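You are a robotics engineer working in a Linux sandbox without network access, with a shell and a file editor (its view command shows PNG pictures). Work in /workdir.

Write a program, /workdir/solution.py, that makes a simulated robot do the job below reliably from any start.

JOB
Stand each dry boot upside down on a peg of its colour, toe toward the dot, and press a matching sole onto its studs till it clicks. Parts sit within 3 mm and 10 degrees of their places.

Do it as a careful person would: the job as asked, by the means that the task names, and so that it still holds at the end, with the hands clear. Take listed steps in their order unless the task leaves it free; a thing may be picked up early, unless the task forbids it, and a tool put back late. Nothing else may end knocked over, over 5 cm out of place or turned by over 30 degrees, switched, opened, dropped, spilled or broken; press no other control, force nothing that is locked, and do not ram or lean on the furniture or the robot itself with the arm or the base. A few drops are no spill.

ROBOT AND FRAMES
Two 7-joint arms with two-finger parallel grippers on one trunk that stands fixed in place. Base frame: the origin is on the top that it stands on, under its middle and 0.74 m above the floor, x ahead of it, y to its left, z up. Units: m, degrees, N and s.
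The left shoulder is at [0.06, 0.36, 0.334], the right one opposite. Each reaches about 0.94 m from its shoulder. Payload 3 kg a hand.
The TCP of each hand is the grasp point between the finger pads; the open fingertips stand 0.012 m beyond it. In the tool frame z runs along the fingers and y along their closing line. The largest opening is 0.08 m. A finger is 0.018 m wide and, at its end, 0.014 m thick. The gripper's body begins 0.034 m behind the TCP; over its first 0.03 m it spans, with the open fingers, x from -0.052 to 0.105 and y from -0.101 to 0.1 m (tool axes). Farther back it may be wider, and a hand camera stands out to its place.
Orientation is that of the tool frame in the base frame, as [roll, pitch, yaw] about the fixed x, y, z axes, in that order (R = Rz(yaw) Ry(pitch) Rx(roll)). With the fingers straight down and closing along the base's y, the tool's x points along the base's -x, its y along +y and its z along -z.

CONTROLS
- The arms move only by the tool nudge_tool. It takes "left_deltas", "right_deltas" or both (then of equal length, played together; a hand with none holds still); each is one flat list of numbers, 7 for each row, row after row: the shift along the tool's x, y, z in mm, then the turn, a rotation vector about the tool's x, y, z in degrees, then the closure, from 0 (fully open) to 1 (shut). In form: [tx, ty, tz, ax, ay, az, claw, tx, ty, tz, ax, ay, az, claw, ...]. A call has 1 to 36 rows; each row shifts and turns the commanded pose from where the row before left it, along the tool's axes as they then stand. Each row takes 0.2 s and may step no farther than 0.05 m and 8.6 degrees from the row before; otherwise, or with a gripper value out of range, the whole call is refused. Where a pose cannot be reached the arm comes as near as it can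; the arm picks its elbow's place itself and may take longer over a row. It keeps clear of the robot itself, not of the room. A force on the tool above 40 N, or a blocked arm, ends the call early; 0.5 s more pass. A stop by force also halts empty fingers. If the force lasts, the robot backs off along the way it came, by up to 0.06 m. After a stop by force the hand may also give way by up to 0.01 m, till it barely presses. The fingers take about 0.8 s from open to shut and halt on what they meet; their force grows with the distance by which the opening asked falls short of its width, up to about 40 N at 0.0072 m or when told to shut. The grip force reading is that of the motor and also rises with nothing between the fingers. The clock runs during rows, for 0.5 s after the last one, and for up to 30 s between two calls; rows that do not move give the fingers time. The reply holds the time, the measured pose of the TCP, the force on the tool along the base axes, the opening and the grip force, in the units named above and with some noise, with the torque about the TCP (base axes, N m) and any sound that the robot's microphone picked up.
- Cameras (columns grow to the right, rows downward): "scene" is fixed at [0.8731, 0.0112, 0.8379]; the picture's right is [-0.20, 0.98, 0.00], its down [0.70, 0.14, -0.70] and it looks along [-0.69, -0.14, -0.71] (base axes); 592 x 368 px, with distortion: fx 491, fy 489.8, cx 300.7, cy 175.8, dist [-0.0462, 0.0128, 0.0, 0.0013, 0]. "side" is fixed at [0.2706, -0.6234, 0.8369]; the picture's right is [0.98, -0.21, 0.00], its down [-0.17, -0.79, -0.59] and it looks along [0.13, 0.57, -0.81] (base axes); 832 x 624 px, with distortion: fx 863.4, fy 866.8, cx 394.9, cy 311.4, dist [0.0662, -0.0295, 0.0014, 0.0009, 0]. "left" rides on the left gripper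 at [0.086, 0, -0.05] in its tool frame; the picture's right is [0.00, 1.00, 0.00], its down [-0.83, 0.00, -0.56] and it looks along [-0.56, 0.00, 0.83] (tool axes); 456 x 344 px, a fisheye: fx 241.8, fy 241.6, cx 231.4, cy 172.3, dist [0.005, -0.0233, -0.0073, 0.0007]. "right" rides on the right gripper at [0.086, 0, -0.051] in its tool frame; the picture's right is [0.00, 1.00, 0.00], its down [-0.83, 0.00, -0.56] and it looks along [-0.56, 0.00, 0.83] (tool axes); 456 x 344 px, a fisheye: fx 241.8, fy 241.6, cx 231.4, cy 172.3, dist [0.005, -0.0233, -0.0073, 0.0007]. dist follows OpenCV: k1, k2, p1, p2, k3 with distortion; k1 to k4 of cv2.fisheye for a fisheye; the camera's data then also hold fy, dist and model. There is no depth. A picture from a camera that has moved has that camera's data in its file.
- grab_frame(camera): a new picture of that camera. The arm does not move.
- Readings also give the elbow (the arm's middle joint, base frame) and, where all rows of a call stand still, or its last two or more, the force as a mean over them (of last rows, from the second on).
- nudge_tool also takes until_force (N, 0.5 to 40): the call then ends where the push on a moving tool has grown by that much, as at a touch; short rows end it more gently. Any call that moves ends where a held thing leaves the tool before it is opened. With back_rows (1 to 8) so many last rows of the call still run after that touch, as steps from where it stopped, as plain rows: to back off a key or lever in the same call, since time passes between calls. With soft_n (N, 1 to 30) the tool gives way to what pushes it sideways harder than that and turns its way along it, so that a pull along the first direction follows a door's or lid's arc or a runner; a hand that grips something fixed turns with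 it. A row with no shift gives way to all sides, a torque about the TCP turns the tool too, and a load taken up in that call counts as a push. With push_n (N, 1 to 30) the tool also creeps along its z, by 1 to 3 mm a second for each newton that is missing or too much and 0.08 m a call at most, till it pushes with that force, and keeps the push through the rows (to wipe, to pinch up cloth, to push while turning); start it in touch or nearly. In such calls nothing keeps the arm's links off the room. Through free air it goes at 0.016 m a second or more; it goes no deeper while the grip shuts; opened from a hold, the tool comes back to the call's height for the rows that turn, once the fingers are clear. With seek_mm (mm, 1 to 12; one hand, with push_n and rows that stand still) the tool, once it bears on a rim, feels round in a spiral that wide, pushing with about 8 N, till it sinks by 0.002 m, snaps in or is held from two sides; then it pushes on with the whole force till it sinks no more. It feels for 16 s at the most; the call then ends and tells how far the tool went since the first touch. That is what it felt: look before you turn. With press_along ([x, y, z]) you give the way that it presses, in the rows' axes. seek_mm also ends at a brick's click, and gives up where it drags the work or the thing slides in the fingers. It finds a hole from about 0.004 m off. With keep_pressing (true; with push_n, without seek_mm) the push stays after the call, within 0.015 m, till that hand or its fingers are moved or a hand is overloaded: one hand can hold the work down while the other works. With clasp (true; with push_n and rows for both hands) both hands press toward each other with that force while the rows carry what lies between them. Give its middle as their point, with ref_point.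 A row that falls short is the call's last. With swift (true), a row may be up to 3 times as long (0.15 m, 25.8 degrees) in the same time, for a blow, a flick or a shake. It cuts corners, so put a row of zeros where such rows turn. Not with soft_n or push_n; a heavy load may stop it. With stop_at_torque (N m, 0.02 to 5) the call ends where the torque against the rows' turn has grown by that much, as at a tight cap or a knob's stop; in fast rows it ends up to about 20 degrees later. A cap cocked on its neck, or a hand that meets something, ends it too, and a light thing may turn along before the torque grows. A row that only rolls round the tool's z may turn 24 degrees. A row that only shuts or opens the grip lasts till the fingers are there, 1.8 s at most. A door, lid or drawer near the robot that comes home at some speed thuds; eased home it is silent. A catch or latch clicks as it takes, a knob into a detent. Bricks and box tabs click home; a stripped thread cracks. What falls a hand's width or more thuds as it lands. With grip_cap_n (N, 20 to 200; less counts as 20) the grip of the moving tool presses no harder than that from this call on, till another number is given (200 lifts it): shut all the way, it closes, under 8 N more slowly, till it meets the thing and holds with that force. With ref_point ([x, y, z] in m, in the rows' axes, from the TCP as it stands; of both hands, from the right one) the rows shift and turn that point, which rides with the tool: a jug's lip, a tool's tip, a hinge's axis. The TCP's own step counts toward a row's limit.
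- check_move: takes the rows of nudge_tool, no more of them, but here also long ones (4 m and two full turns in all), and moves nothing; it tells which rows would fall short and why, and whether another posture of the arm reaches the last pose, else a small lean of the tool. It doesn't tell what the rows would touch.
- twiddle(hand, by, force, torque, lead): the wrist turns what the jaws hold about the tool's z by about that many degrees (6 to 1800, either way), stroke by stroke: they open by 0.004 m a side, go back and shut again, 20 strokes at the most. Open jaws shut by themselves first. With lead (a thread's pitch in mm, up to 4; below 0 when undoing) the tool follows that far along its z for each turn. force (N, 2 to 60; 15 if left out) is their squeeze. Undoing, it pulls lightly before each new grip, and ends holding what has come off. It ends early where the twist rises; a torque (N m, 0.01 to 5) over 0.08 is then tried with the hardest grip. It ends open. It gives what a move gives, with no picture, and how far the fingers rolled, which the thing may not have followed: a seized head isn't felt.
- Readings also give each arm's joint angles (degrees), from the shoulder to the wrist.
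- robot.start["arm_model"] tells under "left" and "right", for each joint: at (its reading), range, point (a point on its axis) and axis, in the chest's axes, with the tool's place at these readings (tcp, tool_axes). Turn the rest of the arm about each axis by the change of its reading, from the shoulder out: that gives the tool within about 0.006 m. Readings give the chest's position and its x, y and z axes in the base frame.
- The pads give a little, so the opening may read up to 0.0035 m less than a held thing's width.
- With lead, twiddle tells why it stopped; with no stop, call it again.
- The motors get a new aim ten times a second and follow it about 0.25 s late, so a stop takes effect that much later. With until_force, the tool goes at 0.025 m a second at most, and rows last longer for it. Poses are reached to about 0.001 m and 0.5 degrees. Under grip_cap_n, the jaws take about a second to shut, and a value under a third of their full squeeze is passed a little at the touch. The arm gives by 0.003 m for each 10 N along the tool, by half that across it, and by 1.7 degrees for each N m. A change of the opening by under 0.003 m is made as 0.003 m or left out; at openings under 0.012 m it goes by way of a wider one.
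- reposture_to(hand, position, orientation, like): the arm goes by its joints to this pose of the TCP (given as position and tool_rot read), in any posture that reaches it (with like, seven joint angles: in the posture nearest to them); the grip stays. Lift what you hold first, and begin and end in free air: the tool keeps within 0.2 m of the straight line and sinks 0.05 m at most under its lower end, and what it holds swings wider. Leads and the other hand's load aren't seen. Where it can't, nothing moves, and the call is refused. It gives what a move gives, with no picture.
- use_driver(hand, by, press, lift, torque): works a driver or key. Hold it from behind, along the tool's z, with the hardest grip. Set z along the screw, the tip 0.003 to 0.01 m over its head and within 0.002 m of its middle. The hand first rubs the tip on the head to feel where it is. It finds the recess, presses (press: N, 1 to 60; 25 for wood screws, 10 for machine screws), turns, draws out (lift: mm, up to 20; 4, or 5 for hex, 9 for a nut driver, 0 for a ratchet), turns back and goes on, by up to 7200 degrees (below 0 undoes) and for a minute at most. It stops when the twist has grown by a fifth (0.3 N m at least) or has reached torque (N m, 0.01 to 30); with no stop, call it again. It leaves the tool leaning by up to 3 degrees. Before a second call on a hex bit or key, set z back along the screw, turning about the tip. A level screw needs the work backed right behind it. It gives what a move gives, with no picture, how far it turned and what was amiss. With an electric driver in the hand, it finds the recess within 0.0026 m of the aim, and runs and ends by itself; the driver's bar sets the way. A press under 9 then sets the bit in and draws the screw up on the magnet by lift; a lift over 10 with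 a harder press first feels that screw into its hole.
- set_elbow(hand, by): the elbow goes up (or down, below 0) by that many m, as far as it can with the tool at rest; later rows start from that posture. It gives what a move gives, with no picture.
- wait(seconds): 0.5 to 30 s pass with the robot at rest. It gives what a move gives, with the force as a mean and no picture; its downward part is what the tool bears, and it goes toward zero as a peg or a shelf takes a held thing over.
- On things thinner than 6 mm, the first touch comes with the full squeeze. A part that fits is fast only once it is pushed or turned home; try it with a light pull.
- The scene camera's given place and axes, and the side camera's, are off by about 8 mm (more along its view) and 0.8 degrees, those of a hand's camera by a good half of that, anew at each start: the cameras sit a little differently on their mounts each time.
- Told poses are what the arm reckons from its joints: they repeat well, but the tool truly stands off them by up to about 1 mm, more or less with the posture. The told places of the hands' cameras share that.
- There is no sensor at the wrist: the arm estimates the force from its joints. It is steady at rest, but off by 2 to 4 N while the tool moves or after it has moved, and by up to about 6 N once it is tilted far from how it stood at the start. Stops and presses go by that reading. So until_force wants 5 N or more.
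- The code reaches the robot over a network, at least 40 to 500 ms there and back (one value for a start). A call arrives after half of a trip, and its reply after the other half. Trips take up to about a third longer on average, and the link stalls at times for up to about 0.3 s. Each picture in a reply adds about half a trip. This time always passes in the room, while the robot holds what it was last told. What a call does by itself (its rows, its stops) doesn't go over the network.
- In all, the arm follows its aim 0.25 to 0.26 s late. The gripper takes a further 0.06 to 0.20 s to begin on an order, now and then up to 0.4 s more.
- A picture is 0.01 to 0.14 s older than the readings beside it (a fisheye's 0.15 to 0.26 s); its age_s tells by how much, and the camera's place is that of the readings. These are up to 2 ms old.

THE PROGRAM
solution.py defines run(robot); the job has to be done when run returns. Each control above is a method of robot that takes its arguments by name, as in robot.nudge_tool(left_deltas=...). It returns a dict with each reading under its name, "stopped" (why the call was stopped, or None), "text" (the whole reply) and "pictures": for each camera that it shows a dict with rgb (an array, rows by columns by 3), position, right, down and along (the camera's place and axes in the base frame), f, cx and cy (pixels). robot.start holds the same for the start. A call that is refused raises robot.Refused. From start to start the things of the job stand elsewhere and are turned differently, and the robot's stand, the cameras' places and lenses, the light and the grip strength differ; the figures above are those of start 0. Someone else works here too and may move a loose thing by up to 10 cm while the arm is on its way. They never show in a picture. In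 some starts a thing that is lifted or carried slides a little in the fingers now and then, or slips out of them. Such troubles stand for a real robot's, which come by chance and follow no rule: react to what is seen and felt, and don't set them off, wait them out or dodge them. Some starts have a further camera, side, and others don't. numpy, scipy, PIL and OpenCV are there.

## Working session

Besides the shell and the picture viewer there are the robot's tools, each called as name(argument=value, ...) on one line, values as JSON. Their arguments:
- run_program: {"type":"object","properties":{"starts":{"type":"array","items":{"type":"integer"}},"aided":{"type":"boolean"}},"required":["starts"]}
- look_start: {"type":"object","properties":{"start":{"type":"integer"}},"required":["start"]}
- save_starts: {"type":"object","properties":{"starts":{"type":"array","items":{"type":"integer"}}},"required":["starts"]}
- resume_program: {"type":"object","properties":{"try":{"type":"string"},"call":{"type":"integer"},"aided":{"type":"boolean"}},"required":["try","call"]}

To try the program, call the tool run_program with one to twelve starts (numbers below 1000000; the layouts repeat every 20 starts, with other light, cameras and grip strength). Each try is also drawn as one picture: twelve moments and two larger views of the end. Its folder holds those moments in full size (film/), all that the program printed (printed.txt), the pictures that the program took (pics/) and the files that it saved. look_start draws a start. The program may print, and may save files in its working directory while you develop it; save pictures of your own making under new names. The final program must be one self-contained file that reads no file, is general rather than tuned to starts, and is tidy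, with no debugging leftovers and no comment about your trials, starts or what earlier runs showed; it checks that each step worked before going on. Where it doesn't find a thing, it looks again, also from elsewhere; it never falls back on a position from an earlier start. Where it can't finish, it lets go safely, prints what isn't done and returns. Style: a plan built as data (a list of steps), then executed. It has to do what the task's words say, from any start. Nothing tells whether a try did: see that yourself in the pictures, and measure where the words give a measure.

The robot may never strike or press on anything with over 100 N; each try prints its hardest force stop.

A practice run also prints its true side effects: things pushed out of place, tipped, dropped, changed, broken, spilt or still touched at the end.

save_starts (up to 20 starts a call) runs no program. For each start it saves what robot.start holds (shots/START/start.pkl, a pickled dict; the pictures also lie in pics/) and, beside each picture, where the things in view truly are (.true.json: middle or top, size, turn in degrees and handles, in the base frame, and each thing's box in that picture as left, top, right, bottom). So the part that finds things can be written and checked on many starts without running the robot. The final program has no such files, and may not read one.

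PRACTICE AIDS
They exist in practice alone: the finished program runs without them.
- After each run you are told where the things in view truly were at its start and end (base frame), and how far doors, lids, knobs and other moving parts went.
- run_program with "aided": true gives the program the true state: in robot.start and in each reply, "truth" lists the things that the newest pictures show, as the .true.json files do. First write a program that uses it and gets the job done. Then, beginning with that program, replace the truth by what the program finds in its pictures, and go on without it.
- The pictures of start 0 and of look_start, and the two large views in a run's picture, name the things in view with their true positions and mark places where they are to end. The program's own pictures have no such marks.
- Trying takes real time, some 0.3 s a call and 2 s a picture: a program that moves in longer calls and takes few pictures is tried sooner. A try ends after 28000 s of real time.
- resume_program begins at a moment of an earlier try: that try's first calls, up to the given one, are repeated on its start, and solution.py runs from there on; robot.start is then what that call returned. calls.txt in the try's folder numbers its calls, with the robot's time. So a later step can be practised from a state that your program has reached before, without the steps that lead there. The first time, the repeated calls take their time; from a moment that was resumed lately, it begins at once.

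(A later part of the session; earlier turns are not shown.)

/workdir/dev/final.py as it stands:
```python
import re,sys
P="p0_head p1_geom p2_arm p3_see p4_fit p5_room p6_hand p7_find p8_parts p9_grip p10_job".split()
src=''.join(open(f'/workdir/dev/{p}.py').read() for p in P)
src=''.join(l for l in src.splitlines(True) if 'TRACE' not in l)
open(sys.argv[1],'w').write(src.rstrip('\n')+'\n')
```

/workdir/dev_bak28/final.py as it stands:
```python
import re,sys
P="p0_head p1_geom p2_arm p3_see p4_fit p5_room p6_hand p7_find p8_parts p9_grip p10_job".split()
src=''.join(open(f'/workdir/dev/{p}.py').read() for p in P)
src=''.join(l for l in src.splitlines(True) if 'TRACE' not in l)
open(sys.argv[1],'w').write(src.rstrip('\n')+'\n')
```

```bash
cd /workdir && python3 dev/final.py /workdir/solution.py && python3 -m py_compile solution.py && awk 'length>120' solution.py | wc -l && wc solution.py && python3 -m pyflakes solution.py; cat dev/t9.py; sed -n 1,560p solution.py
```

```text
0
  2103  12607 103780 solution.py
exec(open('/workdir/dev/data.py').read())
run=sys.argv[1]; a,b=int(sys.argv[2]),int(sys.argv[3])
D=pickle.load(open(f'/workdir/runs/{run}/log.pkl','rb'))
n=0
for name,kw,r in D['calls']:
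    if r is None: continue
    n+=1
    if a<=n<=b and name!='grab_frame':
        h=kw.get('hand') or ('left' if 'left_deltas' in kw else 'right' if 'right_deltas' in kw else sys.argv[4])
        print(n,r['t'],name,h,{k:(np.round(v,2) if k=='press_along' else v) for k,v in kw.items() if k in('push_n','until_force','press_along','seek_mm')},len(kw.get(h+'_deltas',[]))//7,r[h+'_position'],r[h+'_tool_rot'],r[h+'_contact_force'],r[h+'_moment'],r[h+'_opening'],r[h+'_joint angles'],(r['stopped'] or '')[:40])
"""Stand four boots upside down on their pegs and press a sole onto each.

All seeing is done with the two hand cameras. The block's dots and rings give its frame and calibrate the cameras;
boots and soles are found by colour and measured by fitting their outlines. A part that cannot be taken in the grip
that it needs is handed over, or first laid on the mat. The job itself is the list PLAN at the end of this file.
"""

import collections
import contextlib
import copy
import functools
import itertools
import math

import cv2
import numpy as np
from scipy.ndimage import convolve1d, gaussian_filter1d
from scipy.optimize import least_squares
from scipy.spatial.distance import cdist
from scipy.spatial.transform import Rotation

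X, Y, Z = np.eye(3)
DOWN = np.diag([-1.0, 1.0, -1.0])
HANDS = ("left", "right")


def unit(v):
    return v / (np.linalg.norm(v, axis=-1, keepdims=True) + 1e-12)


def turn(axis, degrees):
    """Rotation matrix (or a stack of them) about one axis."""
    return Rotation.from_rotvec(np.radians(degrees)[..., None] * np.asarray(axis)).as_matrix()


def frame(rot=None, pos=None):
    pose = np.eye(4)
    if rot is not None:
        pose[:3, :3] = rot
    if pos is not None:
        pose[:3, 3] = pos
    return pose


def inverse(pose):
    return frame(pose[:3, :3].T, -pose[:3, :3].T @ pose[:3, 3])


def carry(pose, points):
    return np.asarray(points) @ pose[:3, :3].T + pose[:3, 3]


def shifted(pose, by):
    return frame(pos=by) @ pose


def backed(pose, distance):
    """The pose drawn back along its own z."""
    return pose @ frame(pos=-distance * Z)


def twist(six):
    return frame(Rotation.from_rotvec(six[3:]).as_matrix(), six[:3])


def untwist(pose):
    return np.r_[pose[:3, 3], Rotation.from_matrix(pose[:3, :3]).as_rotvec()]


def gap(a, b):
    """Distance (m) and angle (degrees) between two poses."""
    six = untwist(inverse(a) @ b)
    return np.linalg.norm(six[:3]), math.degrees(np.linalg.norm(six[3:]))


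def heading(v):
    return math.degrees(math.atan2(v[1], v[0]))


def between(a, b, share):
    """The pose that lies a share of the way from a to b."""
    return a @ twist(share * untwist(inverse(a) @ b))


def balls(a, b, radius, count):
    """A capsule as a row of balls: x, y, z, radius."""
    return np.c_[np.linspace(a, b, count), np.full(count, radius)]


def carry_balls(poses, outline):
    """Balls as they lie at a pose, or at each of a stack of poses."""
    places = outline[:, :3] @ np.swapaxes(poses[..., :3, :3], -1, -2) + poses[..., None, :3, 3]
    return np.concatenate([places, np.broadcast_to(outline[:, 3:], places.shape[:-1] + (1,))], -1)


def ball_distance(points, outline):
    if not len(outline):
        return np.ones(points.shape[:-1])
    return (cdist(points.reshape(-1, 3), outline[:, :3]) - outline[:, 3]).min(1).reshape(points.shape[:-1])


def box_distance(points, middle, half):
    q = np.abs(points - middle) - half
    return np.linalg.norm(np.maximum(q, 0), axis=-1) + np.minimum(q.max(axis=-1), 0)


def rod_distance(points, a, b, radius):
    a, b = np.asarray(a), np.asarray(b)
    s = np.clip((points - a) @ (b - a) / ((b - a) @ (b - a)), 0, 1)
    return np.linalg.norm(points - a - s[..., None] * (b - a), axis=-1) - radius


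# ---------------------------------------------------------------- the arms

CAMERA_IN_TOOL = np.array([0.086, 0.0, -0.05])
HAND_BALLS = np.vstack([
    balls([0, -0.083, -0.053], [0, 0.083, -0.053], 0.022, 9),
    balls([0, -0.078, -0.075], [0, 0.078, -0.075], 0.027, 7),
    balls([0, 0, -0.100], [0, 0, -0.150], 0.046, 3),
    balls([-0.034, 0, -0.052], [-0.034, 0, -0.070], 0.024, 2),
    balls([0.030, 0, -0.098], [0.072, 0, -0.074], 0.010, 3),
    balls([-0.046, -0.046, -0.124], [-0.046, 0.046, -0.124], 0.026, 2),
    balls([0, -0.086, -0.106], [0, 0.086, -0.106], 0.017, 2),
    [[0.096, 0, -0.063, 0.021]]])


def finger_balls(opening):
    tip = [(x, y, z, 0.002) for x in (-0.007, 0, 0.007) for y in (0.002, 0.012) for z in (0.010, 0.003, -0.004)]
    finger = np.array(tip + [(0, 0.011, -0.013, 0.009), (0, 0.018, -0.024, 0.010)]) + [0, opening / 2, 0, 0]
    return np.vstack([finger, finger * [1, -1, 1, 1]])


def angle_about(axis, a, b):
    """The turn about axis (degrees) that takes a toward b."""
    a = a - (a @ axis)[..., None] * axis
    b = b - (b @ axis)[..., None] * axis
    return np.degrees(np.arctan2(np.cross(a, b) @ axis, np.sum(a * b, -1)))


def two_turns(first, second, a, b, branch):
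    """Angles such that turn(first) @ turn(second) @ a = b, for two square axes."""
    along_first, along_second = b @ first, a @ second
    rest = np.sum(b * b, -1) - along_first ** 2 - along_second ** 2
    middle = (along_first[..., None] * first + along_second[..., None] * second
              + (branch * np.sqrt(np.maximum(rest, 0)))[..., None] * np.cross(first, second))
    return angle_about(first, middle, b), angle_about(second, a, middle), rest > 0


class Arm:
    """Kinematics and outline of one arm, from the model that the robot gives."""

    def __init__(self, model, chest):
        self.at = np.array(model["at"])
        self.low, self.high = np.array(model["range"]).T
        self.point = carry(chest, model["point"])
        self.axis = unit(np.array(model["axis"]) @ chest[:3, :3].T)
        axes = Rotation.from_matrix(np.array(model["tool_axes"]).T).as_matrix()
        self.tool = chest @ frame(axes, model["tcp"])
        self.shoulder, upper, elbow, self.wrist = self.point[1], self.point[2], self.point[3], self.point[4]
        forearm = self.axis[4] * np.sign(self.axis[4] @ (self.wrist - elbow))
        across, flange = -np.sign(self.shoulder[1]) * self.axis[5], self.point[6]
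        back = -self.tool[:3, 2]
        self.links = [
            (1, balls(self.shoulder - 0.065 * self.axis[1], self.shoulder + 0.065 * self.axis[1], 0.062, 3)),
            (2, balls(0.7 * self.shoulder + 0.3 * upper, 0.2 * self.shoulder + 0.8 * upper, 0.062, 4)),
            (3, balls(elbow - 0.055 * self.axis[3], elbow + 0.055 * self.axis[3], 0.058, 3)),
            (4, balls(self.wrist - 0.31 * forearm, self.wrist - 0.20 * forearm, 0.060, 3)),
            (4, balls(self.wrist - 0.17 * forearm + 0.05 * across,
                      self.wrist - 0.05 * forearm + 0.085 * across, 0.038, 3)),
            (5, balls(self.wrist - 0.005 * across, self.wrist + 0.08 * across, 0.052, 3)),
            (5, balls(flange + 0.09 * back, flange + 0.145 * back, 0.048, 2))]
        foot = self.shoulder * [1, 1, 0]
        self.column = np.vstack([balls(foot + 0.13 * Z, foot + 0.28 * Z, 0.060, 5),
                                 balls(foot + 0.03 * Z, foot + 0.03 * Z - 0.07 * X, 0.080, 3),
                                 balls(foot + 0.08 * Z, foot + 0.07 * Z - 0.04 * X, 0.066, 2)])

    def guard_distance(self, points):
        """Distance to the zone round either arm's column that the robot keeps its hands out of."""
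        foot, points = np.abs(self.shoulder) * [1, 1, 0] + 0.04 * Z, np.where(Y > 0, np.abs(points), points)
        return np.minimum(rod_distance(points, foot, foot + 0.26 * Z, 0.108),
                          rod_distance(points, foot - 0.05 * X, foot - 0.15 * X, 0.125))

    def joint(self, index, degrees):
        rot = turn(self.axis[index], degrees)
        pose = np.tile(np.eye(4), rot.shape[:-2] + (1, 1))
        pose[..., :3, :3] = rot
        pose[..., :3, 3] = self.point[index] - rot @ self.point[index]
        return pose

    def chain(self, joints):
        return list(itertools.accumulate(
            (self.joint(i, joints[..., i] - self.at[i]) for i in range(7)), np.matmul))

    def reach(self, joints):
        return self.chain(joints)[-1] @ self.tool

    def outline(self, joints):
        """Balls round the links, for each of a stack of postures."""
        chain = self.chain(joints)
        return np.concatenate([carry_balls(chain[index], part) for index, part in self.links], -2)

    def postures(self, pose, step=4.0):
        """All joint angles that reach a pose, sampled along the last joint."""
        last = np.arange(self.low[6], self.high[6], step) - self.at[6]
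        rest = pose @ inverse(self.tool) @ self.joint(6, -last)
        wrist = rest[:, :3, :3] @ self.wrist + rest[:, :3, 3]
        a, b = self.wrist - self.point[3], self.shoulder - self.point[3]
        cosine = (a @ a + b @ b - np.sum((wrist - self.shoulder) ** 2, 1)) / (2 * np.linalg.norm(a) * np.linalg.norm(b))
        bend = angle_about(self.axis[3], a, b) - np.degrees(np.arccos(np.clip(cosine, -1, 1)))
        seen_from_hand = np.einsum("nji,nj->ni", rest[:, :3, :3], self.shoulder - wrist)
        seen_from_forearm = turn(self.axis[3], -bend) @ b - a
        found = []
        for wrist_branch, shoulder_branch in itertools.product((1, -1), repeat=2):
            j5, j6, ok = two_turns(self.axis[4], self.axis[5], seen_from_hand, seen_from_forearm, wrist_branch)
            lower = turn(self.axis[3], bend) @ turn(self.axis[4], j5) @ turn(self.axis[5], j6)
            upper = rest[:, :3, :3] @ lower.transpose(0, 2, 1)
            j1, j2, _ = two_turns(self.axis[0], self.axis[1], np.broadcast_to(self.axis[2], wrist.shape),
                                  upper @ self.axis[2], shoulder_branch)
            roll = (turn(self.axis[0], j1) @ turn(self.axis[1], j2)).transpose(0, 2, 1) @ upper
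            j3 = angle_about(self.axis[2], self.axis[1], roll @ self.axis[1])
            found.append(np.c_[j1, j2, j3, bend, j5, j6, last][ok & (np.abs(cosine) < 1)])
        middle = (self.low + self.high) / 2
        joints = (np.vstack(found) + self.at - middle + 180) % 360 - 180 + middle
        return joints[self.slack(joints) > 0]

    def agility(self, joints):
        """How freely the tool can be moved in its worst direction; nought in a singular posture."""
        chain = np.stack(self.chain(joints), -3)
        axes = np.einsum("...jab,jb->...ja", chain[..., :3, :3], self.axis)
        points = np.einsum("...jab,jb->...ja", chain[..., :3, :3], self.point) + chain[..., :3, 3]
        tip = (chain[..., 6, :, :] @ self.tool)[..., None, :3, 3]
        return np.linalg.svd(np.concatenate([np.cross(axes, tip - points), 0.3 * axes], -1), compute_uv=False)[..., -1]

    def slack(self, joints):
        """Degrees to the nearest joint limit."""
        return np.minimum(joints - self.low, self.high - joints).min(-1)


# ---------------------------------------------------------------- pictures


class Camera:
    """Where a hand's camera sits in the tool's frame, and the tint that the grey mat has in it."""

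    def __init__(self, mount):
        self.mount, self.told_mount, self.white = mount, mount, np.zeros(2, np.float32)


def sample(image, pixels):
    """The image's values at a table of pixels; nought outside it."""
    pixels = np.asarray(pixels, np.float32)
    return cv2.remap(image, pixels[..., 0], pixels[..., 1], cv2.INTER_LINEAR)


def ramp(value, low, high):
    return np.clip((value - low) / (high - low), 0, 1)


class View:
    """One picture of a hand camera, placed by the tool's pose and the camera's mount."""

    def __init__(self, picture, tool, opening, camera):
        self.rgb = picture["rgb"].astype(np.float32)
        self.focal = np.array([picture["f"], picture["fy"]])
        self.middle = np.array([picture["cx"], picture["cy"]])
        self.lens = np.r_[np.array(picture["dist"])[::-1], 1.0]
        self.tool, self.opening, self.camera = tool, opening, camera
        logs = np.log(cv2.GaussianBlur(self.rgb, (0, 0), 0.8) + 4)
        self.raw_tint, self.light = logs[..., ::2] - logs[..., 1:2], logs.mean(-1)

    @property
    def axes(self):
        return self.tool[:3, :3] @ self.camera.mount[:3, :3]

    @property
    def eye(self):
        return carry(self.tool, self.camera.mount[:3, 3])

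    @property
    def tint(self):
        """Log red over green and log blue over green, against the mat's."""
        return self.raw_tint - self.camera.white

    def pixel_size(self, point):
        return np.linalg.norm(point - self.eye) / self.focal[0]

    def project(self, points):
        q = (np.asarray(points) - self.eye) @ self.axes
        radius = np.hypot(q[..., 0], q[..., 1]) + 1e-12
        angle = np.minimum(np.arctan2(radius, q[..., 2]), 1.35)
        return q[..., :2] * (angle * np.polyval(self.lens, angle ** 2) / radius)[..., None] * self.focal + self.middle

    def rays(self, pixels):
        m = (np.asarray(pixels) - self.middle) / self.focal
        bent = np.linalg.norm(m, axis=-1) + 1e-12
        angle = bent
        for _ in range(10):
            angle = np.minimum(bent / np.polyval(self.lens, angle ** 2), 1.35)
        return np.concatenate([m * (np.sin(angle) / bent)[..., None], np.cos(angle)[..., None]], -1) @ self.axes.T

    def on_level(self, pixels, z):
        rays = self.rays(pixels)
        return self.eye + rays * ((z - self.eye[2]) / np.minimum(rays[..., 2], -1e-3))[..., None]

    def free(self):
        """Where the picture shows the room, and not the fingers or the lens's rim."""
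        rows, columns = self.rgb.shape[:2]
        v, u = np.mgrid[:rows, :columns]
        mask = (np.hypot(u - self.middle[0], v - self.middle[1]) < 0.98 * self.focal[0]).astype(np.uint8)
        mask[:2], mask[:, :2], mask[:, -2:], mask[int(0.92 * rows):] = 0, 0, 0, 0
        pieces = [[(0, 0.012), (0.014, 0.012), (0, -0.007), (0.014, -0.007)],
                  [(0.004, -0.005), (0.014, -0.003), (0.012, -0.021), (0.026, -0.021)],
                  [(0.010, -0.019), (0.027, -0.019), (0, -0.04), (0.027, -0.04)]]
        for side, piece in itertools.product((-1, 1), pieces):
            corners = [(x, side * (self.opening / 2 + y), z) for y, z in piece for x in (-0.0105, 0.0105)]
            hull = cv2.convexHull(np.round(self.project(carry(self.tool, corners))).astype(np.int32))
            cv2.fillConvexPoly(mask, hull, 0)
        return cv2.erode(mask, np.ones((5, 5), np.uint8))

    def without(self, parts):
        """A copy of the view in which the pixels that some parts cover do not count."""
        view = copy.copy(self)
        for part in parts:
            view.free = view.free * (1 - cv2.dilate(part.kind.silhouette(part.pose, view), np.ones((5, 5))))
        return view

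    def sees(self, points):
        return sample(self.free, self.project(points).reshape(1, -1, 2))[0] > 0

    def likeness(self, colour, dark=None):
        """From 0 to 1, how much each pixel has a colour; dark is the log brightness of black."""
        red, blue = np.moveaxis(self.tint, -1, 0)
        if colour == "blue":
            return ramp(-red, 0.03, 0.12) * ramp(blue, -0.14, -0.02)
        if colour == "pink":
            return ramp(red, 0.10, 0.28) * ramp(blue, -0.20, -0.02)
        if colour == "brown":
            return ramp(red, 0.16, 0.32) * ramp(red + blue, -0.07, 0.04) * ramp(-blue, 0.06, 0.20)
        if colour == "wood":
            return ramp(red, 0.12, 0.22) * ramp(-blue, 0.18, 0.28)
        if colour == "mark":
            return ramp(blue, -0.32, 0.0)
        if colour == "mat":
            return ramp(-np.abs(red), -0.08, -0.04) * ramp(-np.abs(blue), -0.12, -0.03)
        if dark is None:
            size = int(0.05 / self.pixel_size(self.on_level(self.middle, 0))) + 9
            ground = cv2.morphologyEx(cv2.erode(self.light, np.ones((3, 3))), cv2.MORPH_CLOSE, np.ones((size, size)))
            dark = ground - 0.45
        return (ramp(dark - self.light, -0.45, 0) * ramp(blue, -0.14, -0.02) * ramp(-red, -0.2, -0.1)
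                * ramp(red, -0.09, -0.03) * (0.4 + 0.6 * ramp(red, -0.01, 0.04)))

    def outline_likeness(self, colour, inner):
        """A wider likeness that takes in the shaded sides of a part whose log brightness is inner."""
        red, blue = np.moveaxis(self.tint, -1, 0)
        if colour == "blue":
            return ramp(-red - 0.45 * blue, 0.03, 0.11) * ramp(0.3 * blue - red, -0.03, 0.03)
        if colour == "black":
            return np.maximum(self.likeness(colour, inner), ramp(inner - self.light, -0.2, 0.1))
        return self.likeness(colour)

    def edges(self, likeness, pixels, outward, reach):
        """Near each pixel, along outward: where a thing of the likeness ends, and whether that was seen well."""
        steps = np.arange(-reach - 4, reach + 4.1, 0.5)
        lines = pixels[:, None] + steps[:, None] * outward[:, None]
        like = sample(likeness.astype(np.float32), lines)
        colours = np.log(sample(self.rgb, lines) + 4)
        colours = colours - 0.6 * colours.mean(-1, keepdims=True)
        drop = convolve1d(like, np.r_[-np.ones(7), 0, np.ones(7)] / 7, axis=1)
        sharp = np.linalg.norm(gaussian_filter1d(colours, 1.8, axis=1, order=1), axis=-1)
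        near = np.exp(-0.5 * (steps / (1.2 * reach)) ** 2) * (np.abs(steps) <= reach)
        best = (np.maximum(drop, 0) * np.sqrt(sharp) * near).argmax(1)
        pixels = pixels + steps[best, None] * outward
        seen = (drop[np.arange(len(best)), best] > 0.12) & (np.abs(steps[best]) < reach)
        lines = pixels[:, None] + np.linspace(-3, 3, 25)[:, None] * outward[:, None]
        colours = sample(self.rgb, lines)
        colours = colours - 0.6 * colours.mean(-1, keepdims=True)
        inside, outside = colours[:, :4].mean(1), colours[:, -4:].mean(1)
        contrast = np.linalg.norm(inside - outside, axis=1)
        share = np.einsum("nsc,nc->ns", colours - outside[:, None], inside - outside) / (contrast[:, None] ** 2 + 1e-6)
        pixels = pixels + (0.25 * ramp(share, 0.25, 0.75).sum(1) - 3.125)[:, None] * outward
        return pixels, seen & (contrast > 4) & (sample(self.free, lines).min(1) > 0)

    def disc_edges(self, likeness, centre, radius, reach):
        """Pixels on the rim of a level disc."""
        angles = np.linspace(0, 2 * np.pi, 28, endpoint=False)
        rim = self.project(centre + radius * np.c_[np.cos(angles), np.sin(angles), 0 * angles])
        outward = unit(np.roll(rim, 1, 0) - np.roll(rim, -1, 0))[:, ::-1] * [1, -1]
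        outward *= np.sign(np.sum(outward * (rim - rim.mean(0))))
        pixels, seen = self.edges(likeness, rim, outward, max(2, round(reach / self.pixel_size(centre))))
        return pixels[seen]


# ---------------------------------------------------------------- the parts' shapes


def boot_distance(points, shape):
    """Distance (m) to a boot: x toward the toe, z from the underside up the shaft's axis."""
    heel, toe, heel_long, toe_long, heel_wide, toe_wide, heel_high, toe_high, heel_z, toe_z, \
        ankle_long, rim_long, ankle_wide, rim_wide, height, blend = shape
    x, y, z = np.moveaxis(points * 1000, -1, 0)
    s = np.clip((x - heel) / (toe - heel), 0, 1)
    long, wide = heel_long + s * (toe_long - heel_long), heel_wide + s * (toe_wide - heel_wide)
    high = heel_high + s * (toe_high - heel_high)
    a, b, c = (x - heel - s * (toe - heel)) / long, y / wide, (z - heel_z - s * (toe_z - heel_z)) / high
    norm = np.sqrt(a * a + b * b + c * c) + 1e-9
    foot = (norm - 1) * norm / np.sqrt((a / long) ** 2 + (b / wide) ** 2 + (c / high) ** 2 + 1e-12)
    s = np.clip(2 * z / height - 1, 0, 1)
    long, wide = ankle_long + s * (rim_long - ankle_long), ankle_wide + s * (rim_wide - ankle_wide)
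    norm = np.hypot(x / long, y / wide) + 1e-9
    shaft = np.maximum((norm - 1) * norm / (np.hypot(x / long ** 2, y / wide ** 2) + 1e-9), 0.2 * height - z)
    body = np.minimum(foot, shaft) - np.maximum(blend - np.abs(foot - shaft), 0) ** 2 / (4 * blend)
    return np.maximum(body, np.abs(z - height / 2) - height / 2) / 1000


def sole_distance(points, shape):
    """Distance (m) to a sole: x toward the toe, z from the middle of its holed side to the tread."""
    length, heel_radius, toe_radius, thick, block_back, block_front, block_wide, height = shape
    x, y, z = np.moveaxis(points * 1000, -1, 0)
    heel, toe = heel_radius - length / 2, length / 2 - toe_radius
    s = np.clip((x - heel) / (toe - heel), 0, 1)
    rim = np.hypot(x - heel - s * (toe - heel), y) - heel_radius - s * (toe_radius - heel_radius)
    slab = np.maximum(rim, np.abs(z - thick / 2) - thick / 2)
    block = np.maximum(np.maximum(x - block_front, block_back - x), np.abs(y) - block_wide)
    return np.minimum(slab, np.maximum(block, np.maximum(z - height, 2 - z))) / 1000


def graze(distance, middle, eyes, rays):
    """For each ray in a part's frame: how near it comes to the surface, and where."""
    depth = np.sum((middle - eyes) * rays, 1)
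    for span, count in ((0.026, 19), (0.003, 9), (0.0007, 5)):
        depths = depth[:, None] + np.linspace(-span, span, count)
        near = distance(eyes[:, None] + depths[..., None] * rays[:, None])
        depth = depths[np.arange(len(depth)), near.argmin(1)]
    return near.min(1), eyes + depth[:, None] * rays


class Kind:
    """A sort of part: its colour, its shape, and the x of its two studs or holes."""

    def __init__(self, colour, distance, shape, width, joints):
        self.colour, self.width, self.joints = colour, width, np.array(joints)
        self.distance = functools.partial(distance, shape=shape)
        self.is_boot = distance is boot_distance
        self.name = colour + (" boot" if self.is_boot else " sole")
        grid = np.mgrid[-24:32:0.8, -14:14:0.8, -1:42:0.8].reshape(3, -1).T / 1000
        depth = self.distance(grid)
        self.middle = grid[depth < 0].mean(0)
        self.filling = np.random.default_rng(0).permutation(grid[(depth < -0.0005) & (depth > -0.002)])[:70]
        skin = grid[np.abs(depth) < 0.0006]
        skin = skin - self.distance(skin)[:, None] * self.normals(skin)
        radius = width / 2
        if self.is_boot:
            self.height, toe = shape[14] / 1000, (shape[1] + shape[3]) / 1000
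            pieces = skin[:, 2] < 0.65 * width, skin[:, 0] < radius
            self.balls = np.vstack([balls(0.006 * Z, (self.height - 0.007) * Z, radius, 4),
                                    balls([radius / 2, 0, 0.006], [toe - radius, 0, 0.006], radius, 2)])
            self.rests = turn(X, 90), turn(X, -90), turn(X, 180), turn(Y, -90)
        else:
            self.height, self.length = shape[7] / 1000, shape[0] / 1000
            end = self.length / 2 - 0.007
            pieces = skin[:, 2] < shape[3] / 1000 + 0.0001, skin[:, 0] < shape[5] / 1000
            self.balls = np.vstack([balls([-end, y, 0.0055], [end, y, 0.0055], 0.0055, 5)
                                    for y in (radius - 0.0055, 0.0055 - radius)])
            self.rests = np.eye(3), turn(X, 180) @ turn(Y, -6), turn(X, 90), turn(X, -90)
        ways = unit(np.random.default_rng(0).normal(size=(3, 400)).T)
        self.hulls = [skin[piece][np.unique((skin[piece] @ ways.T).argmax(0))] for piece in pieces]

    def normals(self, points):
        nudge = 2e-4 * np.eye(3)
        return unit(self.distance(points[:, None] + nudge) - self.distance(points[:, None] - nudge))

    def lowest(self, pose):
        return carry(pose, np.vstack(self.hulls))[:, 2].min()

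    def silhouette(self, pose, view):
        mask = np.zeros(view.light.shape, np.uint8)
        for hull in self.hulls:
            corners = np.round(16 * view.project(carry(pose, hull))).astype(np.int32)
            cv2.fillConvexPoly(mask, cv2.convexHull(corners), 1, shift=4)
        return mask


BLUE = Kind("blue", boot_distance, (-0.6, 17.6, 13.2, 11.6, 11.5, 11.5, 11.3, 11.2, 6.5, 5.4,
                                    10.9, 12.4, 11.0, 11.2, 39.7, 3.1), 0.022, (-0.0033, 0.0182))
PINK = Kind("pink", boot_distance, (0.0, 14.8, 11.3, 9.7, 9.5, 9.3, 9.5, 9.5, 4.9, 4.4,
                                    9.0, 10.3, 9.0, 9.5, 30.5, 3.8), 0.018, (-0.0027, 0.0151))
BLACK = Kind("black", sole_distance, (44.0, 11.5, 12.15, 7.1, -19.0, -8.0, 9.0, 10.4), 0.024, (-0.0117, 0.0097))
BROWN = Kind("brown", sole_distance, (36.6, 9.55, 10.1, 7.1, -15.7, -6.7, 7.4, 10.4), 0.020, (-0.0097, 0.0081))
KINDS = BLUE, PINK, BLACK, BROWN
BOOT_FOR = {"blue": BLUE, "pink": PINK}
SOLE_FOR = {"blue": BLACK, "pink": BROWN}


def edge_rays(kind, pose, view, reach):
    """The rays of the edges found near the outline that the part has at a pose, and how many were sought."""
    mask = kind.silhouette(pose, view)
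    inner = (mask * view.free) > 0
    if inner.sum() < 30:
        return np.zeros((0, 3)), 0
    line = max(cv2.findContours(mask, cv2.RETR_EXTERNAL, cv2.CHAIN_APPROX_NONE)[0], key=len)[:, 0]
    line = gaussian_filter1d(line.astype(float), 1.5, axis=0, mode="wrap")
    outward = unit(np.roll(line, -2, 0) - np.roll(line, 2, 0))[:, ::-1] * [-1, 1]
    every = 1 + len(line) // 130
    line, outward = line[::every], outward[::every]
    likeness = view.outline_likeness(kind.colour, np.percentile(view.light[inner], 60))
    pixels, seen = view.edges(likeness, line, outward, max(2, round(reach / view.pixel_size(pose[:3, 3]))))
    sought = sample(view.free, [line + 3 * outward, line - 3 * outward]).min(0) > 0
    return view.rays(pixels[seen]), sought.sum()


def best_of(fits):
    return max(fits, key=lambda option: option[1])


def rather(unlikely, likely):
    """Of two fits, the likely one unless the other is clearly better."""
    return unlikely if unlikely[1] > likely[1] + 0.1 else likely


FIT_ROUNDS = (0.0025, (0.0015, 0.001, 0.0007)), (0.0015, (0.0007, 0.0005, 0.0005))


def fit(kind, prior, spread, views, reach=0.004, play=1e-6):
    """The pose whose outline lies on the edges, and how well (0 to 1).

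    spread is the prior's, in mm and degrees along and about the part's axes. Blur makes a part seem a little
    fatter or thinner, and each view may be off its place by some play (m); both are fitted along."""
    sizes = np.r_[np.array(spread[:3]) / 1000, np.radians(spread[3:]), 0.0002, [play] * 3 * len(views)]
    pose, fatter, offsets = prior, 0.0, np.zeros((len(views), 3))
    for reach, scales in ((reach, (reach, reach / 2, 0.0015)), *FIT_ROUNDS):
        found = [edge_rays(kind, shifted(pose, offset), view, reach) for view, offset in zip(views, offsets)]
        if sum(len(rays) for rays, _ in found) < 12:
            return pose, 0.0
        rays, sought = np.vstack([rays for rays, _ in found]), sum(count for _, count in found)
        source = np.repeat(np.eye(len(views)), [len(rays) for rays, _ in found], axis=0)
        for scale in scales:
            eyes = source @ ([view.eye for view in views] - offsets)
            miss, points = graze(kind.distance, kind.middle, carry(inverse(pose), eyes), rays @ pose[:3, :3])
            miss, normals = miss - fatter, kind.normals(points)
            by_view = (source[:, :, None] * (normals @ pose[:3, :3].T)[:, None]).reshape(len(miss), -1)
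            slope = -np.c_[normals, np.cross(points, normals), np.ones(len(miss)), by_view]
            weight = 1 / (1 + (miss / scale) ** 2) ** 2 / 0.0007 ** 2
            off_prior = np.r_[untwist(inverse(prior) @ pose), fatter, offsets.ravel()]
            pull = slope.T @ (weight * miss) + off_prior / sizes ** 2
            step = -np.linalg.solve(slope.T @ (weight[:, None] * slope) + np.diag(1 / sizes ** 2), pull)
            pose, fatter, offsets = pose @ twist(step[:6]), fatter + step[6], offsets + step[7:].reshape(-1, 3)
    grain = 0.0002 + 0.001 * np.linalg.norm(eyes - pose[:3, 3], axis=1)
    return pose, np.sum(1 / (1 + (miss / grain) ** 2)) / max(sought, len(miss))


# ---------------------------------------------------------------- the room and the way through it

MAT_TOP, BLOCK_TOP, PEG_TOP = 0.009, 0.034, 0.070
MAT_HALF, BLOCK_HALF = np.array([0.100, 0.250]), np.array([0.042, 0.092])
PEG_X, DOT_X, PEG_YS = -0.012, 0.020, (-0.066, -0.022, 0.022, 0.066)
SEAT = {BLUE: 0.0563, PINK: 0.0473}
STUD = 0.005
python3.13: No module named pyflakes
```

```bash
cd /workdir && python3 dev/t9.py 044_start384 668 682 right; echo; python3 dev/t9.py 044_start403 690 704 right; echo; python3 dev/t9.py 044_start403 780 792 right; echo; cat runs/044_start403/printed.txt | tail -30; tail -60 runs/044_start403/trace.txt | cut -c1-200
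```

```text
668 1198.1 reposture_to right {} 0 [0.1976, 0.1588, 0.0878] [-180.0, -3.9, -29.8] [-1.3, -3.0, 0.1] [0.4, -0.24, 0.09] 0.0799 [70.6, 22.6, 4.6, 128.9, -11.1, 30.0, -65.7] 
669 1199.3 wait right {} 0 [0.1981, 0.1587, 0.0876] [179.9, -4.1, -30.0] [-1.7, -2.8, 0.4] [0.32, -0.36, 0.12] 0.0799 [70.8, 22.6, 4.5, 128.8, -11.2, 30.3, -65.3] 
671 1203.4 reposture_to right {} 0 [0.2082, 0.1609, 0.0869] [-179.8, -4.2, -120.2] [-3.0, -1.4, 0.1] [0.12, -0.36, 0.01] 0.0799 [72.6, 23.9, 1.3, 125.7, 0.5, 34.5, 13.7] 
672 1204.6 wait right {} 0 [0.2083, 0.161, 0.087] [-179.8, -4.2, -120.1] [-2.9, -1.4, 0.1] [0.12, -0.36, 0.01] 0.0799 [72.6, 23.9, 1.4, 125.7, 0.4, 34.5, 13.5] 
674 1232.3 nudge_tool right {} 1 [0.2083, 0.161, 0.0869] [-179.8, -4.2, -120.1] [-3.0, -1.6, 0.2] [0.14, -0.37, 0.0] 0.0 [72.6, 23.9, 1.4, 125.7, 0.4, 34.5, 13.5] 
675 1234.9 reposture_to right {} 0 [0.1947, 0.1589, 0.0689] [-171.9, -0.6, -40.0] [-0.3, 0.3, -0.1] [-0.12, -0.09, 0.02] 0.0 [70.9, 24.1, 3.2, 133.5, -18.8, 16.1, -48.4] 
676 1237.1 nudge_tool right {'until_force': 12} 7 [0.1996, 0.1628, 0.0378] [-172.0, -0.6, -40.1] [-1.2, -1.1, 1.1] [0.08, -0.14, 0.1] 0.0 [73.1, 29.4, 0.5, 131.3, -18.3, 12.9, -48.7] 
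677 1239.5 nudge_tool right {'push_n': 7, 'press_along': array([-0.01,  0.14,  0.99])} 8 [0.1994, 0.1631, 0.0338] [-172.0, -0.6, -40.1] [-2.2, -3.5, 7.2] [0.05, -0.25, 0.1] 0.0 [73.2, 30.0, 0.4, 131.0, -18.5, 12.6, -48.5] 
678 1240.7 nudge_tool right {'until_force': 20, 'push_n': 7, 'press_along': array([-0.01,  0.14,  0.99])} 25 [0.2001, 0.1648, 0.0344] [-172.2, -0.7, -40.0] [-2.0, -1.1, -0.1] [0.16, -0.32, 0.0] 0.0 [72.9, 30.1, 0.8, 130.6, -18.4, 13.1, -48.8] stopped in row 3 (right hand): the force
679 1242.8 nudge_tool right {} 7 [0.2004, 0.1646, 0.074] [-172.1, -0.6, -40.0] [-1.3, -2.1, -2.3] [0.15, -0.36, 0.13] 0.0 [70.8, 24.1, 3.2, 132.3, -17.0, 17.4, -50.4] 
680 1245.0 nudge_tool right {} 1 [0.2004, 0.1646, 0.074] [-172.1, -0.6, -40.0] [-1.3, -2.1, -2.4] [0.15, -0.36, 0.14] 0.04 [70.8, 24.1, 3.2, 132.3, -17.0, 17.4, -50.4] 
681 1246.4 reposture_to right {} 0 [0.2026, 0.1623, 0.0872] [-180.0, -4.0, -60.0] [-1.4, -1.1, 0.7] [0.12, -0.24, 0.06] 0.04 [74.2, 23.5, 0.8, 126.7, -5.9, 32.7, -39.9] 
682 1247.7 wait right {} 0 [0.2026, 0.1624, 0.0872] [-179.9, -4.0, -59.9] [-1.3, -1.3, 1.1] [0.11, -0.22, 0.07] 0.04 [74.2, 23.5, 0.9, 126.7, -6.0, 32.7, -40.0] 

690 1131.1 reposture_to right {} 0 [0.4918, -0.1468, 0.3033] [175.4, 15.5, -156.9] [-1.6, 0.3, 0.7] [0.05, -0.22, -0.04] 0.0315 [22.2, -15.9, 3.5, 145.5, 8.5, 35.0, -4.4] 
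691 1133.3 reposture_to right {} 0 [0.2212, 0.1295, 0.2611] [172.7, 30.2, -118.8] [-2.1, 1.2, 1.9] [0.05, -0.19, -0.17] 0.0315 [66.8, -7.0, 7.3, 151.0, 16.5, 5.2, -4.9] 
692 1135.5 reposture_to right {} 0 [0.1127, 0.0412, 0.0798] [179.8, -3.8, -120.1] [-0.7, 2.6, 1.0] [-0.15, 0.11, -0.03] 0.0315 [20.2, 18.7, 54.8, 151.0, -34.1, 25.7, 46.0] 
693 1136.7 wait right {} 0 [0.1127, 0.0413, 0.0799] [179.8, -3.8, -120.1] [-0.8, 2.8, 0.9] [-0.18, 0.11, -0.02] 0.0315 [20.2, 18.7, 54.8, 151.0, -34.0, 25.7, 45.8] 
695 1152.2 nudge_tool right {} 1 [0.1127, 0.0414, 0.0798] [179.9, -4.3, -120.1] [-0.7, 2.5, 1.1] [-0.13, 0.11, -0.06] 0.0 [20.2, 18.9, 55.0, 150.7, -33.6, 26.4, 45.6] 
696 1154.3 reposture_to right {} 0 [0.1724, 0.0415, 0.2002] [179.9, -4.1, -120.2] [-0.6, 0.5, -1.3] [0.07, 0.01, -0.26] 0.0 [49.2, -8.9, 25.3, 148.9, 7.1, 43.4, 9.0] 
697 1157.2 reposture_to right {} 0 [0.1888, 0.0559, 0.1897] [168.0, 12.4, 174.5] [1.4, 1.7, 0.5] [0.0, 0.11, -0.2] 0.0 [41.7, -10.0, 32.5, 157.8, -15.2, 17.2, 92.7] 
698 1158.9 reposture_to right {} 0 [0.1221, 0.0425, 0.0595] [-178.5, -8.0, 169.8] [-1.4, 0.6, -0.3] [0.18, -0.08, 0.01] 0.0 [29.7, 20.0, 42.8, 152.1, -20.4, 16.7, 100.9] 
699 1161.0 nudge_tool right {'until_force': 12} 7 [0.1163, 0.042, 0.0283] [-178.5, -8.0, 169.8] [-0.4, 1.5, 2.0] [-0.02, -0.06, 0.04] 0.0 [43.2, 23.8, 29.8, 151.0, -20.2, 11.5, 101.2] 
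700 1163.2 nudge_tool right {'push_n': 7, 'press_along': array([-0.14,  0.02,  0.99])} 8 [0.1168, 0.0417, 0.022] [-178.4, -7.8, 169.8] [-2.3, -0.5, 7.3] [-0.26, -0.26, 0.01] 0.0 [44.9, 24.8, 27.9, 150.6, -21.2, 10.7, 101.9] 
701 1164.5 nudge_tool right {'until_force': 20, 'push_n': 7, 'press_along': array([-0.14,  0.02,  0.99])} 25 [0.1163, 0.0452, 0.0227] [-178.0, -7.8, 169.8] [-1.5, 2.6, 1.2] [-0.22, -0.16, -0.15] 0.0 [44.9, 25.0, 28.3, 149.8, -20.8, 11.7, 101.8] stopped in row 3 (right hand): the force
702 1166.5 nudge_tool right {} 7 [0.1166, 0.0458, 0.0614] [-178.2, -7.8, 169.8] [0.6, 1.9, 1.1] [-0.24, 0.09, -0.33] 0.0 [36.0, 18.1, 39.0, 152.0, -13.1, 16.7, 96.6] 
703 1168.4 nudge_tool right {} 1 [0.1166, 0.0458, 0.0621] [-178.2, -7.8, 169.8] [0.7, 1.8, 1.1] [-0.23, 0.13, -0.29] 0.04 [35.8, 18.0, 39.3, 152.1, -12.9, 16.8, 96.4] 
704 1170.3 reposture_to right {} 0 [0.1765, 0.0456, 0.1825] [-178.3, -7.9, 169.8] [-1.9, 2.3, -1.7] [-0.11, -0.12, -0.07] 0.04 [50.4, -5.6, 22.1, 149.3, 15.3, 39.7, 70.3] 

780 1306.4 reposture_to right {} 0 [0.1877, 0.0382, 0.2431] [-180.0, -22.0, 180.0] [-1.9, 2.1, 0.6] [-0.11, -0.09, -0.13] 0.04 [66.2, -9.7, -1.1, 143.0, 23.3, 58.5, 50.7] 
781 1307.8 reposture_to right {} 0 [0.1281, 0.0386, 0.1233] [179.7, -22.1, -179.8] [-0.1, 4.4, 1.5] [-0.36, 0.04, 0.18] 0.04 [70.3, 3.4, 5.0, 149.9, 35.9, 37.9, 44.5] 
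782 1308.9 wait right {} 0 [0.1282, 0.0385, 0.1233] [179.7, -22.1, -179.9] [0.0, 4.2, 1.5] [-0.35, 0.04, 0.17] 0.04 [70.3, 3.4, 5.0, 149.9, 35.9, 37.9, 44.5] 
784 1320.6 nudge_tool right {} 1 [0.1282, 0.0386, 0.1233] [-179.7, -22.2, 179.9] [-0.4, 4.7, 1.6] [-0.4, 0.03, 0.19] 0.0 [70.3, 3.6, 4.9, 149.7, 35.3, 38.4, 45.1] 
785 1322.4 reposture_to right {} 0 [0.1205, 0.0449, 0.2199] [-178.6, -7.7, 169.8] [0.9, 2.1, -0.5] [-0.1, 0.15, -0.22] 0.0 [62.3, -13.4, 17.3, 150.8, 16.7, 44.7, 77.1] 
786 1324.2 reposture_to right {} 0 [0.1202, 0.0445, 0.0597] [-178.7, -7.7, 170.1] [0.8, 2.1, 1.3] [-0.05, 0.2, -0.05] 0.0 [30.2, 20.0, 42.6, 151.9, -21.3, 16.6, 101.7] 
787 1326.4 nudge_tool right {'until_force': 12} 7 [0.1155, 0.0449, 0.0279] [-178.6, -7.9, 169.6] [-0.3, 1.6, 0.3] [-0.01, 0.04, 0.0] 0.0 [43.8, 24.0, 29.4, 150.6, -20.3, 11.4, 101.7] 
788 1328.7 nudge_tool right {'push_n': 7, 'press_along': array([-0.14,  0.02,  0.99])} 8 [0.1157, 0.0447, 0.0218] [-178.6, -7.8, 169.6] [-2.5, 1.0, 8.9] [-0.23, -0.17, 0.13] 0.0 [45.4, 25.0, 27.6, 150.2, -21.2, 10.6, 102.4] 
789 1329.8 nudge_tool right {'until_force': 20, 'push_n': 7, 'press_along': array([-0.14,  0.02,  0.99])} 25 [0.1148, 0.0505, 0.0227] [-178.5, -7.7, 169.7] [-1.0, 2.0, -0.5] [-0.14, -0.13, -0.12] 0.0 [45.8, 25.2, 27.8, 149.3, -21.0, 11.5, 102.5] stopped in row 3 (right hand): the force
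790 1331.9 nudge_tool right {} 7 [0.1156, 0.049, 0.0615] [-178.5, -7.8, 169.5] [-0.2, 2.5, -0.1] [-0.2, 0.06, -0.19] 0.0 [36.6, 18.3, 38.7, 151.7, -13.3, 16.5, 97.2] 
791 1333.6 nudge_tool right {} 1 [0.1157, 0.049, 0.0614] [-178.5, -7.8, 169.5] [-0.6, 2.4, -0.1] [-0.19, 0.03, -0.2] 0.04 [36.6, 18.3, 38.7, 151.7, -13.3, 16.5, 97.2] 
792 1334.9 reposture_to right {} 0 [0.1137, 0.0444, 0.0798] [-179.8, -3.8, -180.0] [0.4, 2.3, -0.4] [-0.13, 0.2, -0.27] 0.04 [22.8, 17.3, 51.6, 152.5, -29.4, 20.4, 101.2] 

  1137 145 bring out None ('right', 282, array([0. , 0.1, 0. ]))
   @ 1164.5 call 701 nudge_tool stopped in row 3 (right hand): the force on the tool passed its limit at 54 N (the readings are from after the stop); the commanded pose is now the measured one None
  1191 147 plan black sole 0.95 [ 0.11  -0.011  0.004] [0. 0. 1.] None
  1191 147 bring out None ('left', 290, array([ 0.035 , -0.0606,  0.    ]))
  1229 149 plan black sole 0.84 [ 0.144 -0.069  0.004] [0. 0. 1.] ('left', 226, 0, (False, 0))
  1239 150 pick 1 0.82 0.82 0.8 [ 0.19  0.24  0.    0.   -0.   -0.23]
  1239 150 turned 0.47
  1251 151 hold left black sole 0.81 [-0.26 -0.06  0.14  0.17 -0.77  0.55]
  1258 153 hold left black sole 0.96 [ 0.01 -0.1  -0.01  0.38 -0.47  0.63]
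  1258 153 marks [0.   0.14 0.66 0.   0.07 0.14 0.32 0.32] [-1.8  0.2  1.1] 0.3
  1258 153 in place blue boot 0.59 [ 2.6 -0.8  0.9 -1.4 -5.3  1.1]
  1258 153 studs [-4.6  0.7] [17.2  0.2]
  1271 153 touch [-0.  -0.2  2.6] [1.7, 1.7, 6.7]
  1275 153 push 25 True [ 1.1 -0.9 -0.4] [3.4, 2.6, 18.7]
  1285 155 marks [0.   0.23 0.64 0.   0.   0.07 0.3  0.32] [-0.598 -0.431  0.484] 0.1
  1285 155 in place black sole 0.83 [ 1.6 -0.   0.4  1.2  3.1  0.3]
  1309 157 plan black sole 0.87 [0.107 0.039 0.005] [-0.099  0.007 -0.995] None
  1309 157 bring out None ('right', 277, array([0. , 0.1, 0. ]))
   @ 1329.8 call 789 nudge_tool stopped in row 3 (right hand): the force on the tool passed its limit at 49 N (the readings are from after the stop); the commanded pose is now the measured one None
  1343 159 plan black sole 0.74 [0.104 0.049 0.006] [-0.085  0.011 -0.996] None
  1343 159 bring out None ('right', 277, array([0.02  , 0.0346, 0.    ]))
  1381 161 plan black sole 0.86 [0.124 0.083 0.006] [-0.081  0.007 -0.997] None
  1381 161 bring out ('right', 238, 7, 0.024) None
  1391 162 pick 1 0.74 0.72 0.78 [-1.   0.1  0.5  0.2  2.3 -0.1]
  1391 162 turned 0.56
  1404 163 hold right black sole 0.7 [ 1.   0.  -0.1  0.1 -4.7  0. ]
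  1404 163 SLID 0.66 [ 0.8  0.  -0.2  0.  -5.8  0.1]
  1414 163 put down black sole [ 0.331 -0.09   0.025] [-0.587  0.282  0.398]
  1424 165 not at black sole [ 0.33  -0.09   0.015] 0.62
  1484 175 plan black sole 0.8 [ 0.333 -0.091  0.015] [-0.104  0.023 -0.994] ('right', 235, 31, (True, 1))
  1492 177 pick 2 0.58 0.6 0.53 [ 0.8 -0.4  0.9 -1.1  0.1  0.2]
  1492 177 turned 0.48
  1504 178 hold right black sole 0.9 [ 0.1  0.  -0.3  2.1  0.8 -0.4]
  1504 178 SLID 0.93 [ 0.1 -0.1 -0.1  2.2  0.9 -0.3]
  1513 179 hold right black sole 0.65 [ 0.1  0.4  0.4 -1.7 -2.2  1.8]
  1513 179 SLID 0.81 [ 0.5  0.6  0.2 -1.9 -2.5  4.7]
  1520 181 meet 2 0.57 [-1.4 -1.1  0.1  0.3  1.3  6.5] [0.325 0.025 0.149]
  1532 182 hold left black sole 0.78 [-0.5 -0.1 -0.1  0.1  1.3  0.1]
  1532 182 SLID 0.76 [-0.5 -0.1 -0.1  0.1  1.3  0.1]
  1549 182 put down black sole [0.33  0.05  0.023] [-0.223 -0.278  0.805]
  1559 184 plan black sole 0.87 [0.329 0.049 0.013] [0. 0. 1.] ('right', 258, 0, (False, 1))
  1574 185 pick 1 0.88 0.88 0.62 [-1.4  0.1 -0.2  0.   0.  -0.2]
  1574 185 turned 0.56
  1583 186 hold right black sole 0.86 [-0.28 -0.14  0.05  0.25  0.39  0.42]
  1593 188 hold right black sole 0.94 [-0.13 -0.13  0.06  0.02  0.57  0.39]
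  1593 188 marks [0.29 0.   0.39 0.38 0.   0.   0.16 0.3 ] [ 0.707 -0.226  0.424] 0.9
  1593 188 in place blue boot 0.52 [ 2.1  1.6  1.6  3.6 -3.1  4.9]
  1593 188 studs [-3.5 -0.1] [17.9  0.1]
   @ 1603.3 call 949 nudge_tool stopped in row 10 (right hand): the force on the tool changed by as much as was asked; the commanded pose now lies on the row's line, as far along as the tool got None
  1606 188 touch [-0.166  0.721  0.784] [1.6, 1.5, 6.8]
  1610 188 push 25 True [ 1.2  1.9 -2.3] [1.2, -0.7, 19.7]
  1619 190 marks [0.21 0.   0.45 0.5  0.11 0.   0.16 0.27] [-0.277  0.607 -0.134] 0.4
  1619 190 in place black sole 0.64 [ 1.8 -0.5 -0.6  2.6  2.6 -0.7]
  1636 193 marks [0.88 0.92 0.88 0.9  0.21 0.07 0.26 0.25] [-0.166 -0.32  -0.01 ] 0.2
  1636 193 in place brown sole 0.78 [ 1.1  0.9 -0.3  1.3  0.1 -0.1]
  1636 193 in place brown sole 0.76 [ 1.3  0.3 -0.2 -3.4  0.2  0.6]
  1636 193 in place black sole 0.89 [ 1.7 -0.  -0.3  0.6  1.5  1.1]
  1636 193 in place black sole 0.93 [ 1.8 -0.4 -0.1  1.6  2.2  0.4]
all done
times {'reposture_to': (261, 2.34), 'wait': (196, 0.98), 'grab_frame': (193, 0.76), 'nudge_tool': (322, 2.15)} cpu 283
```

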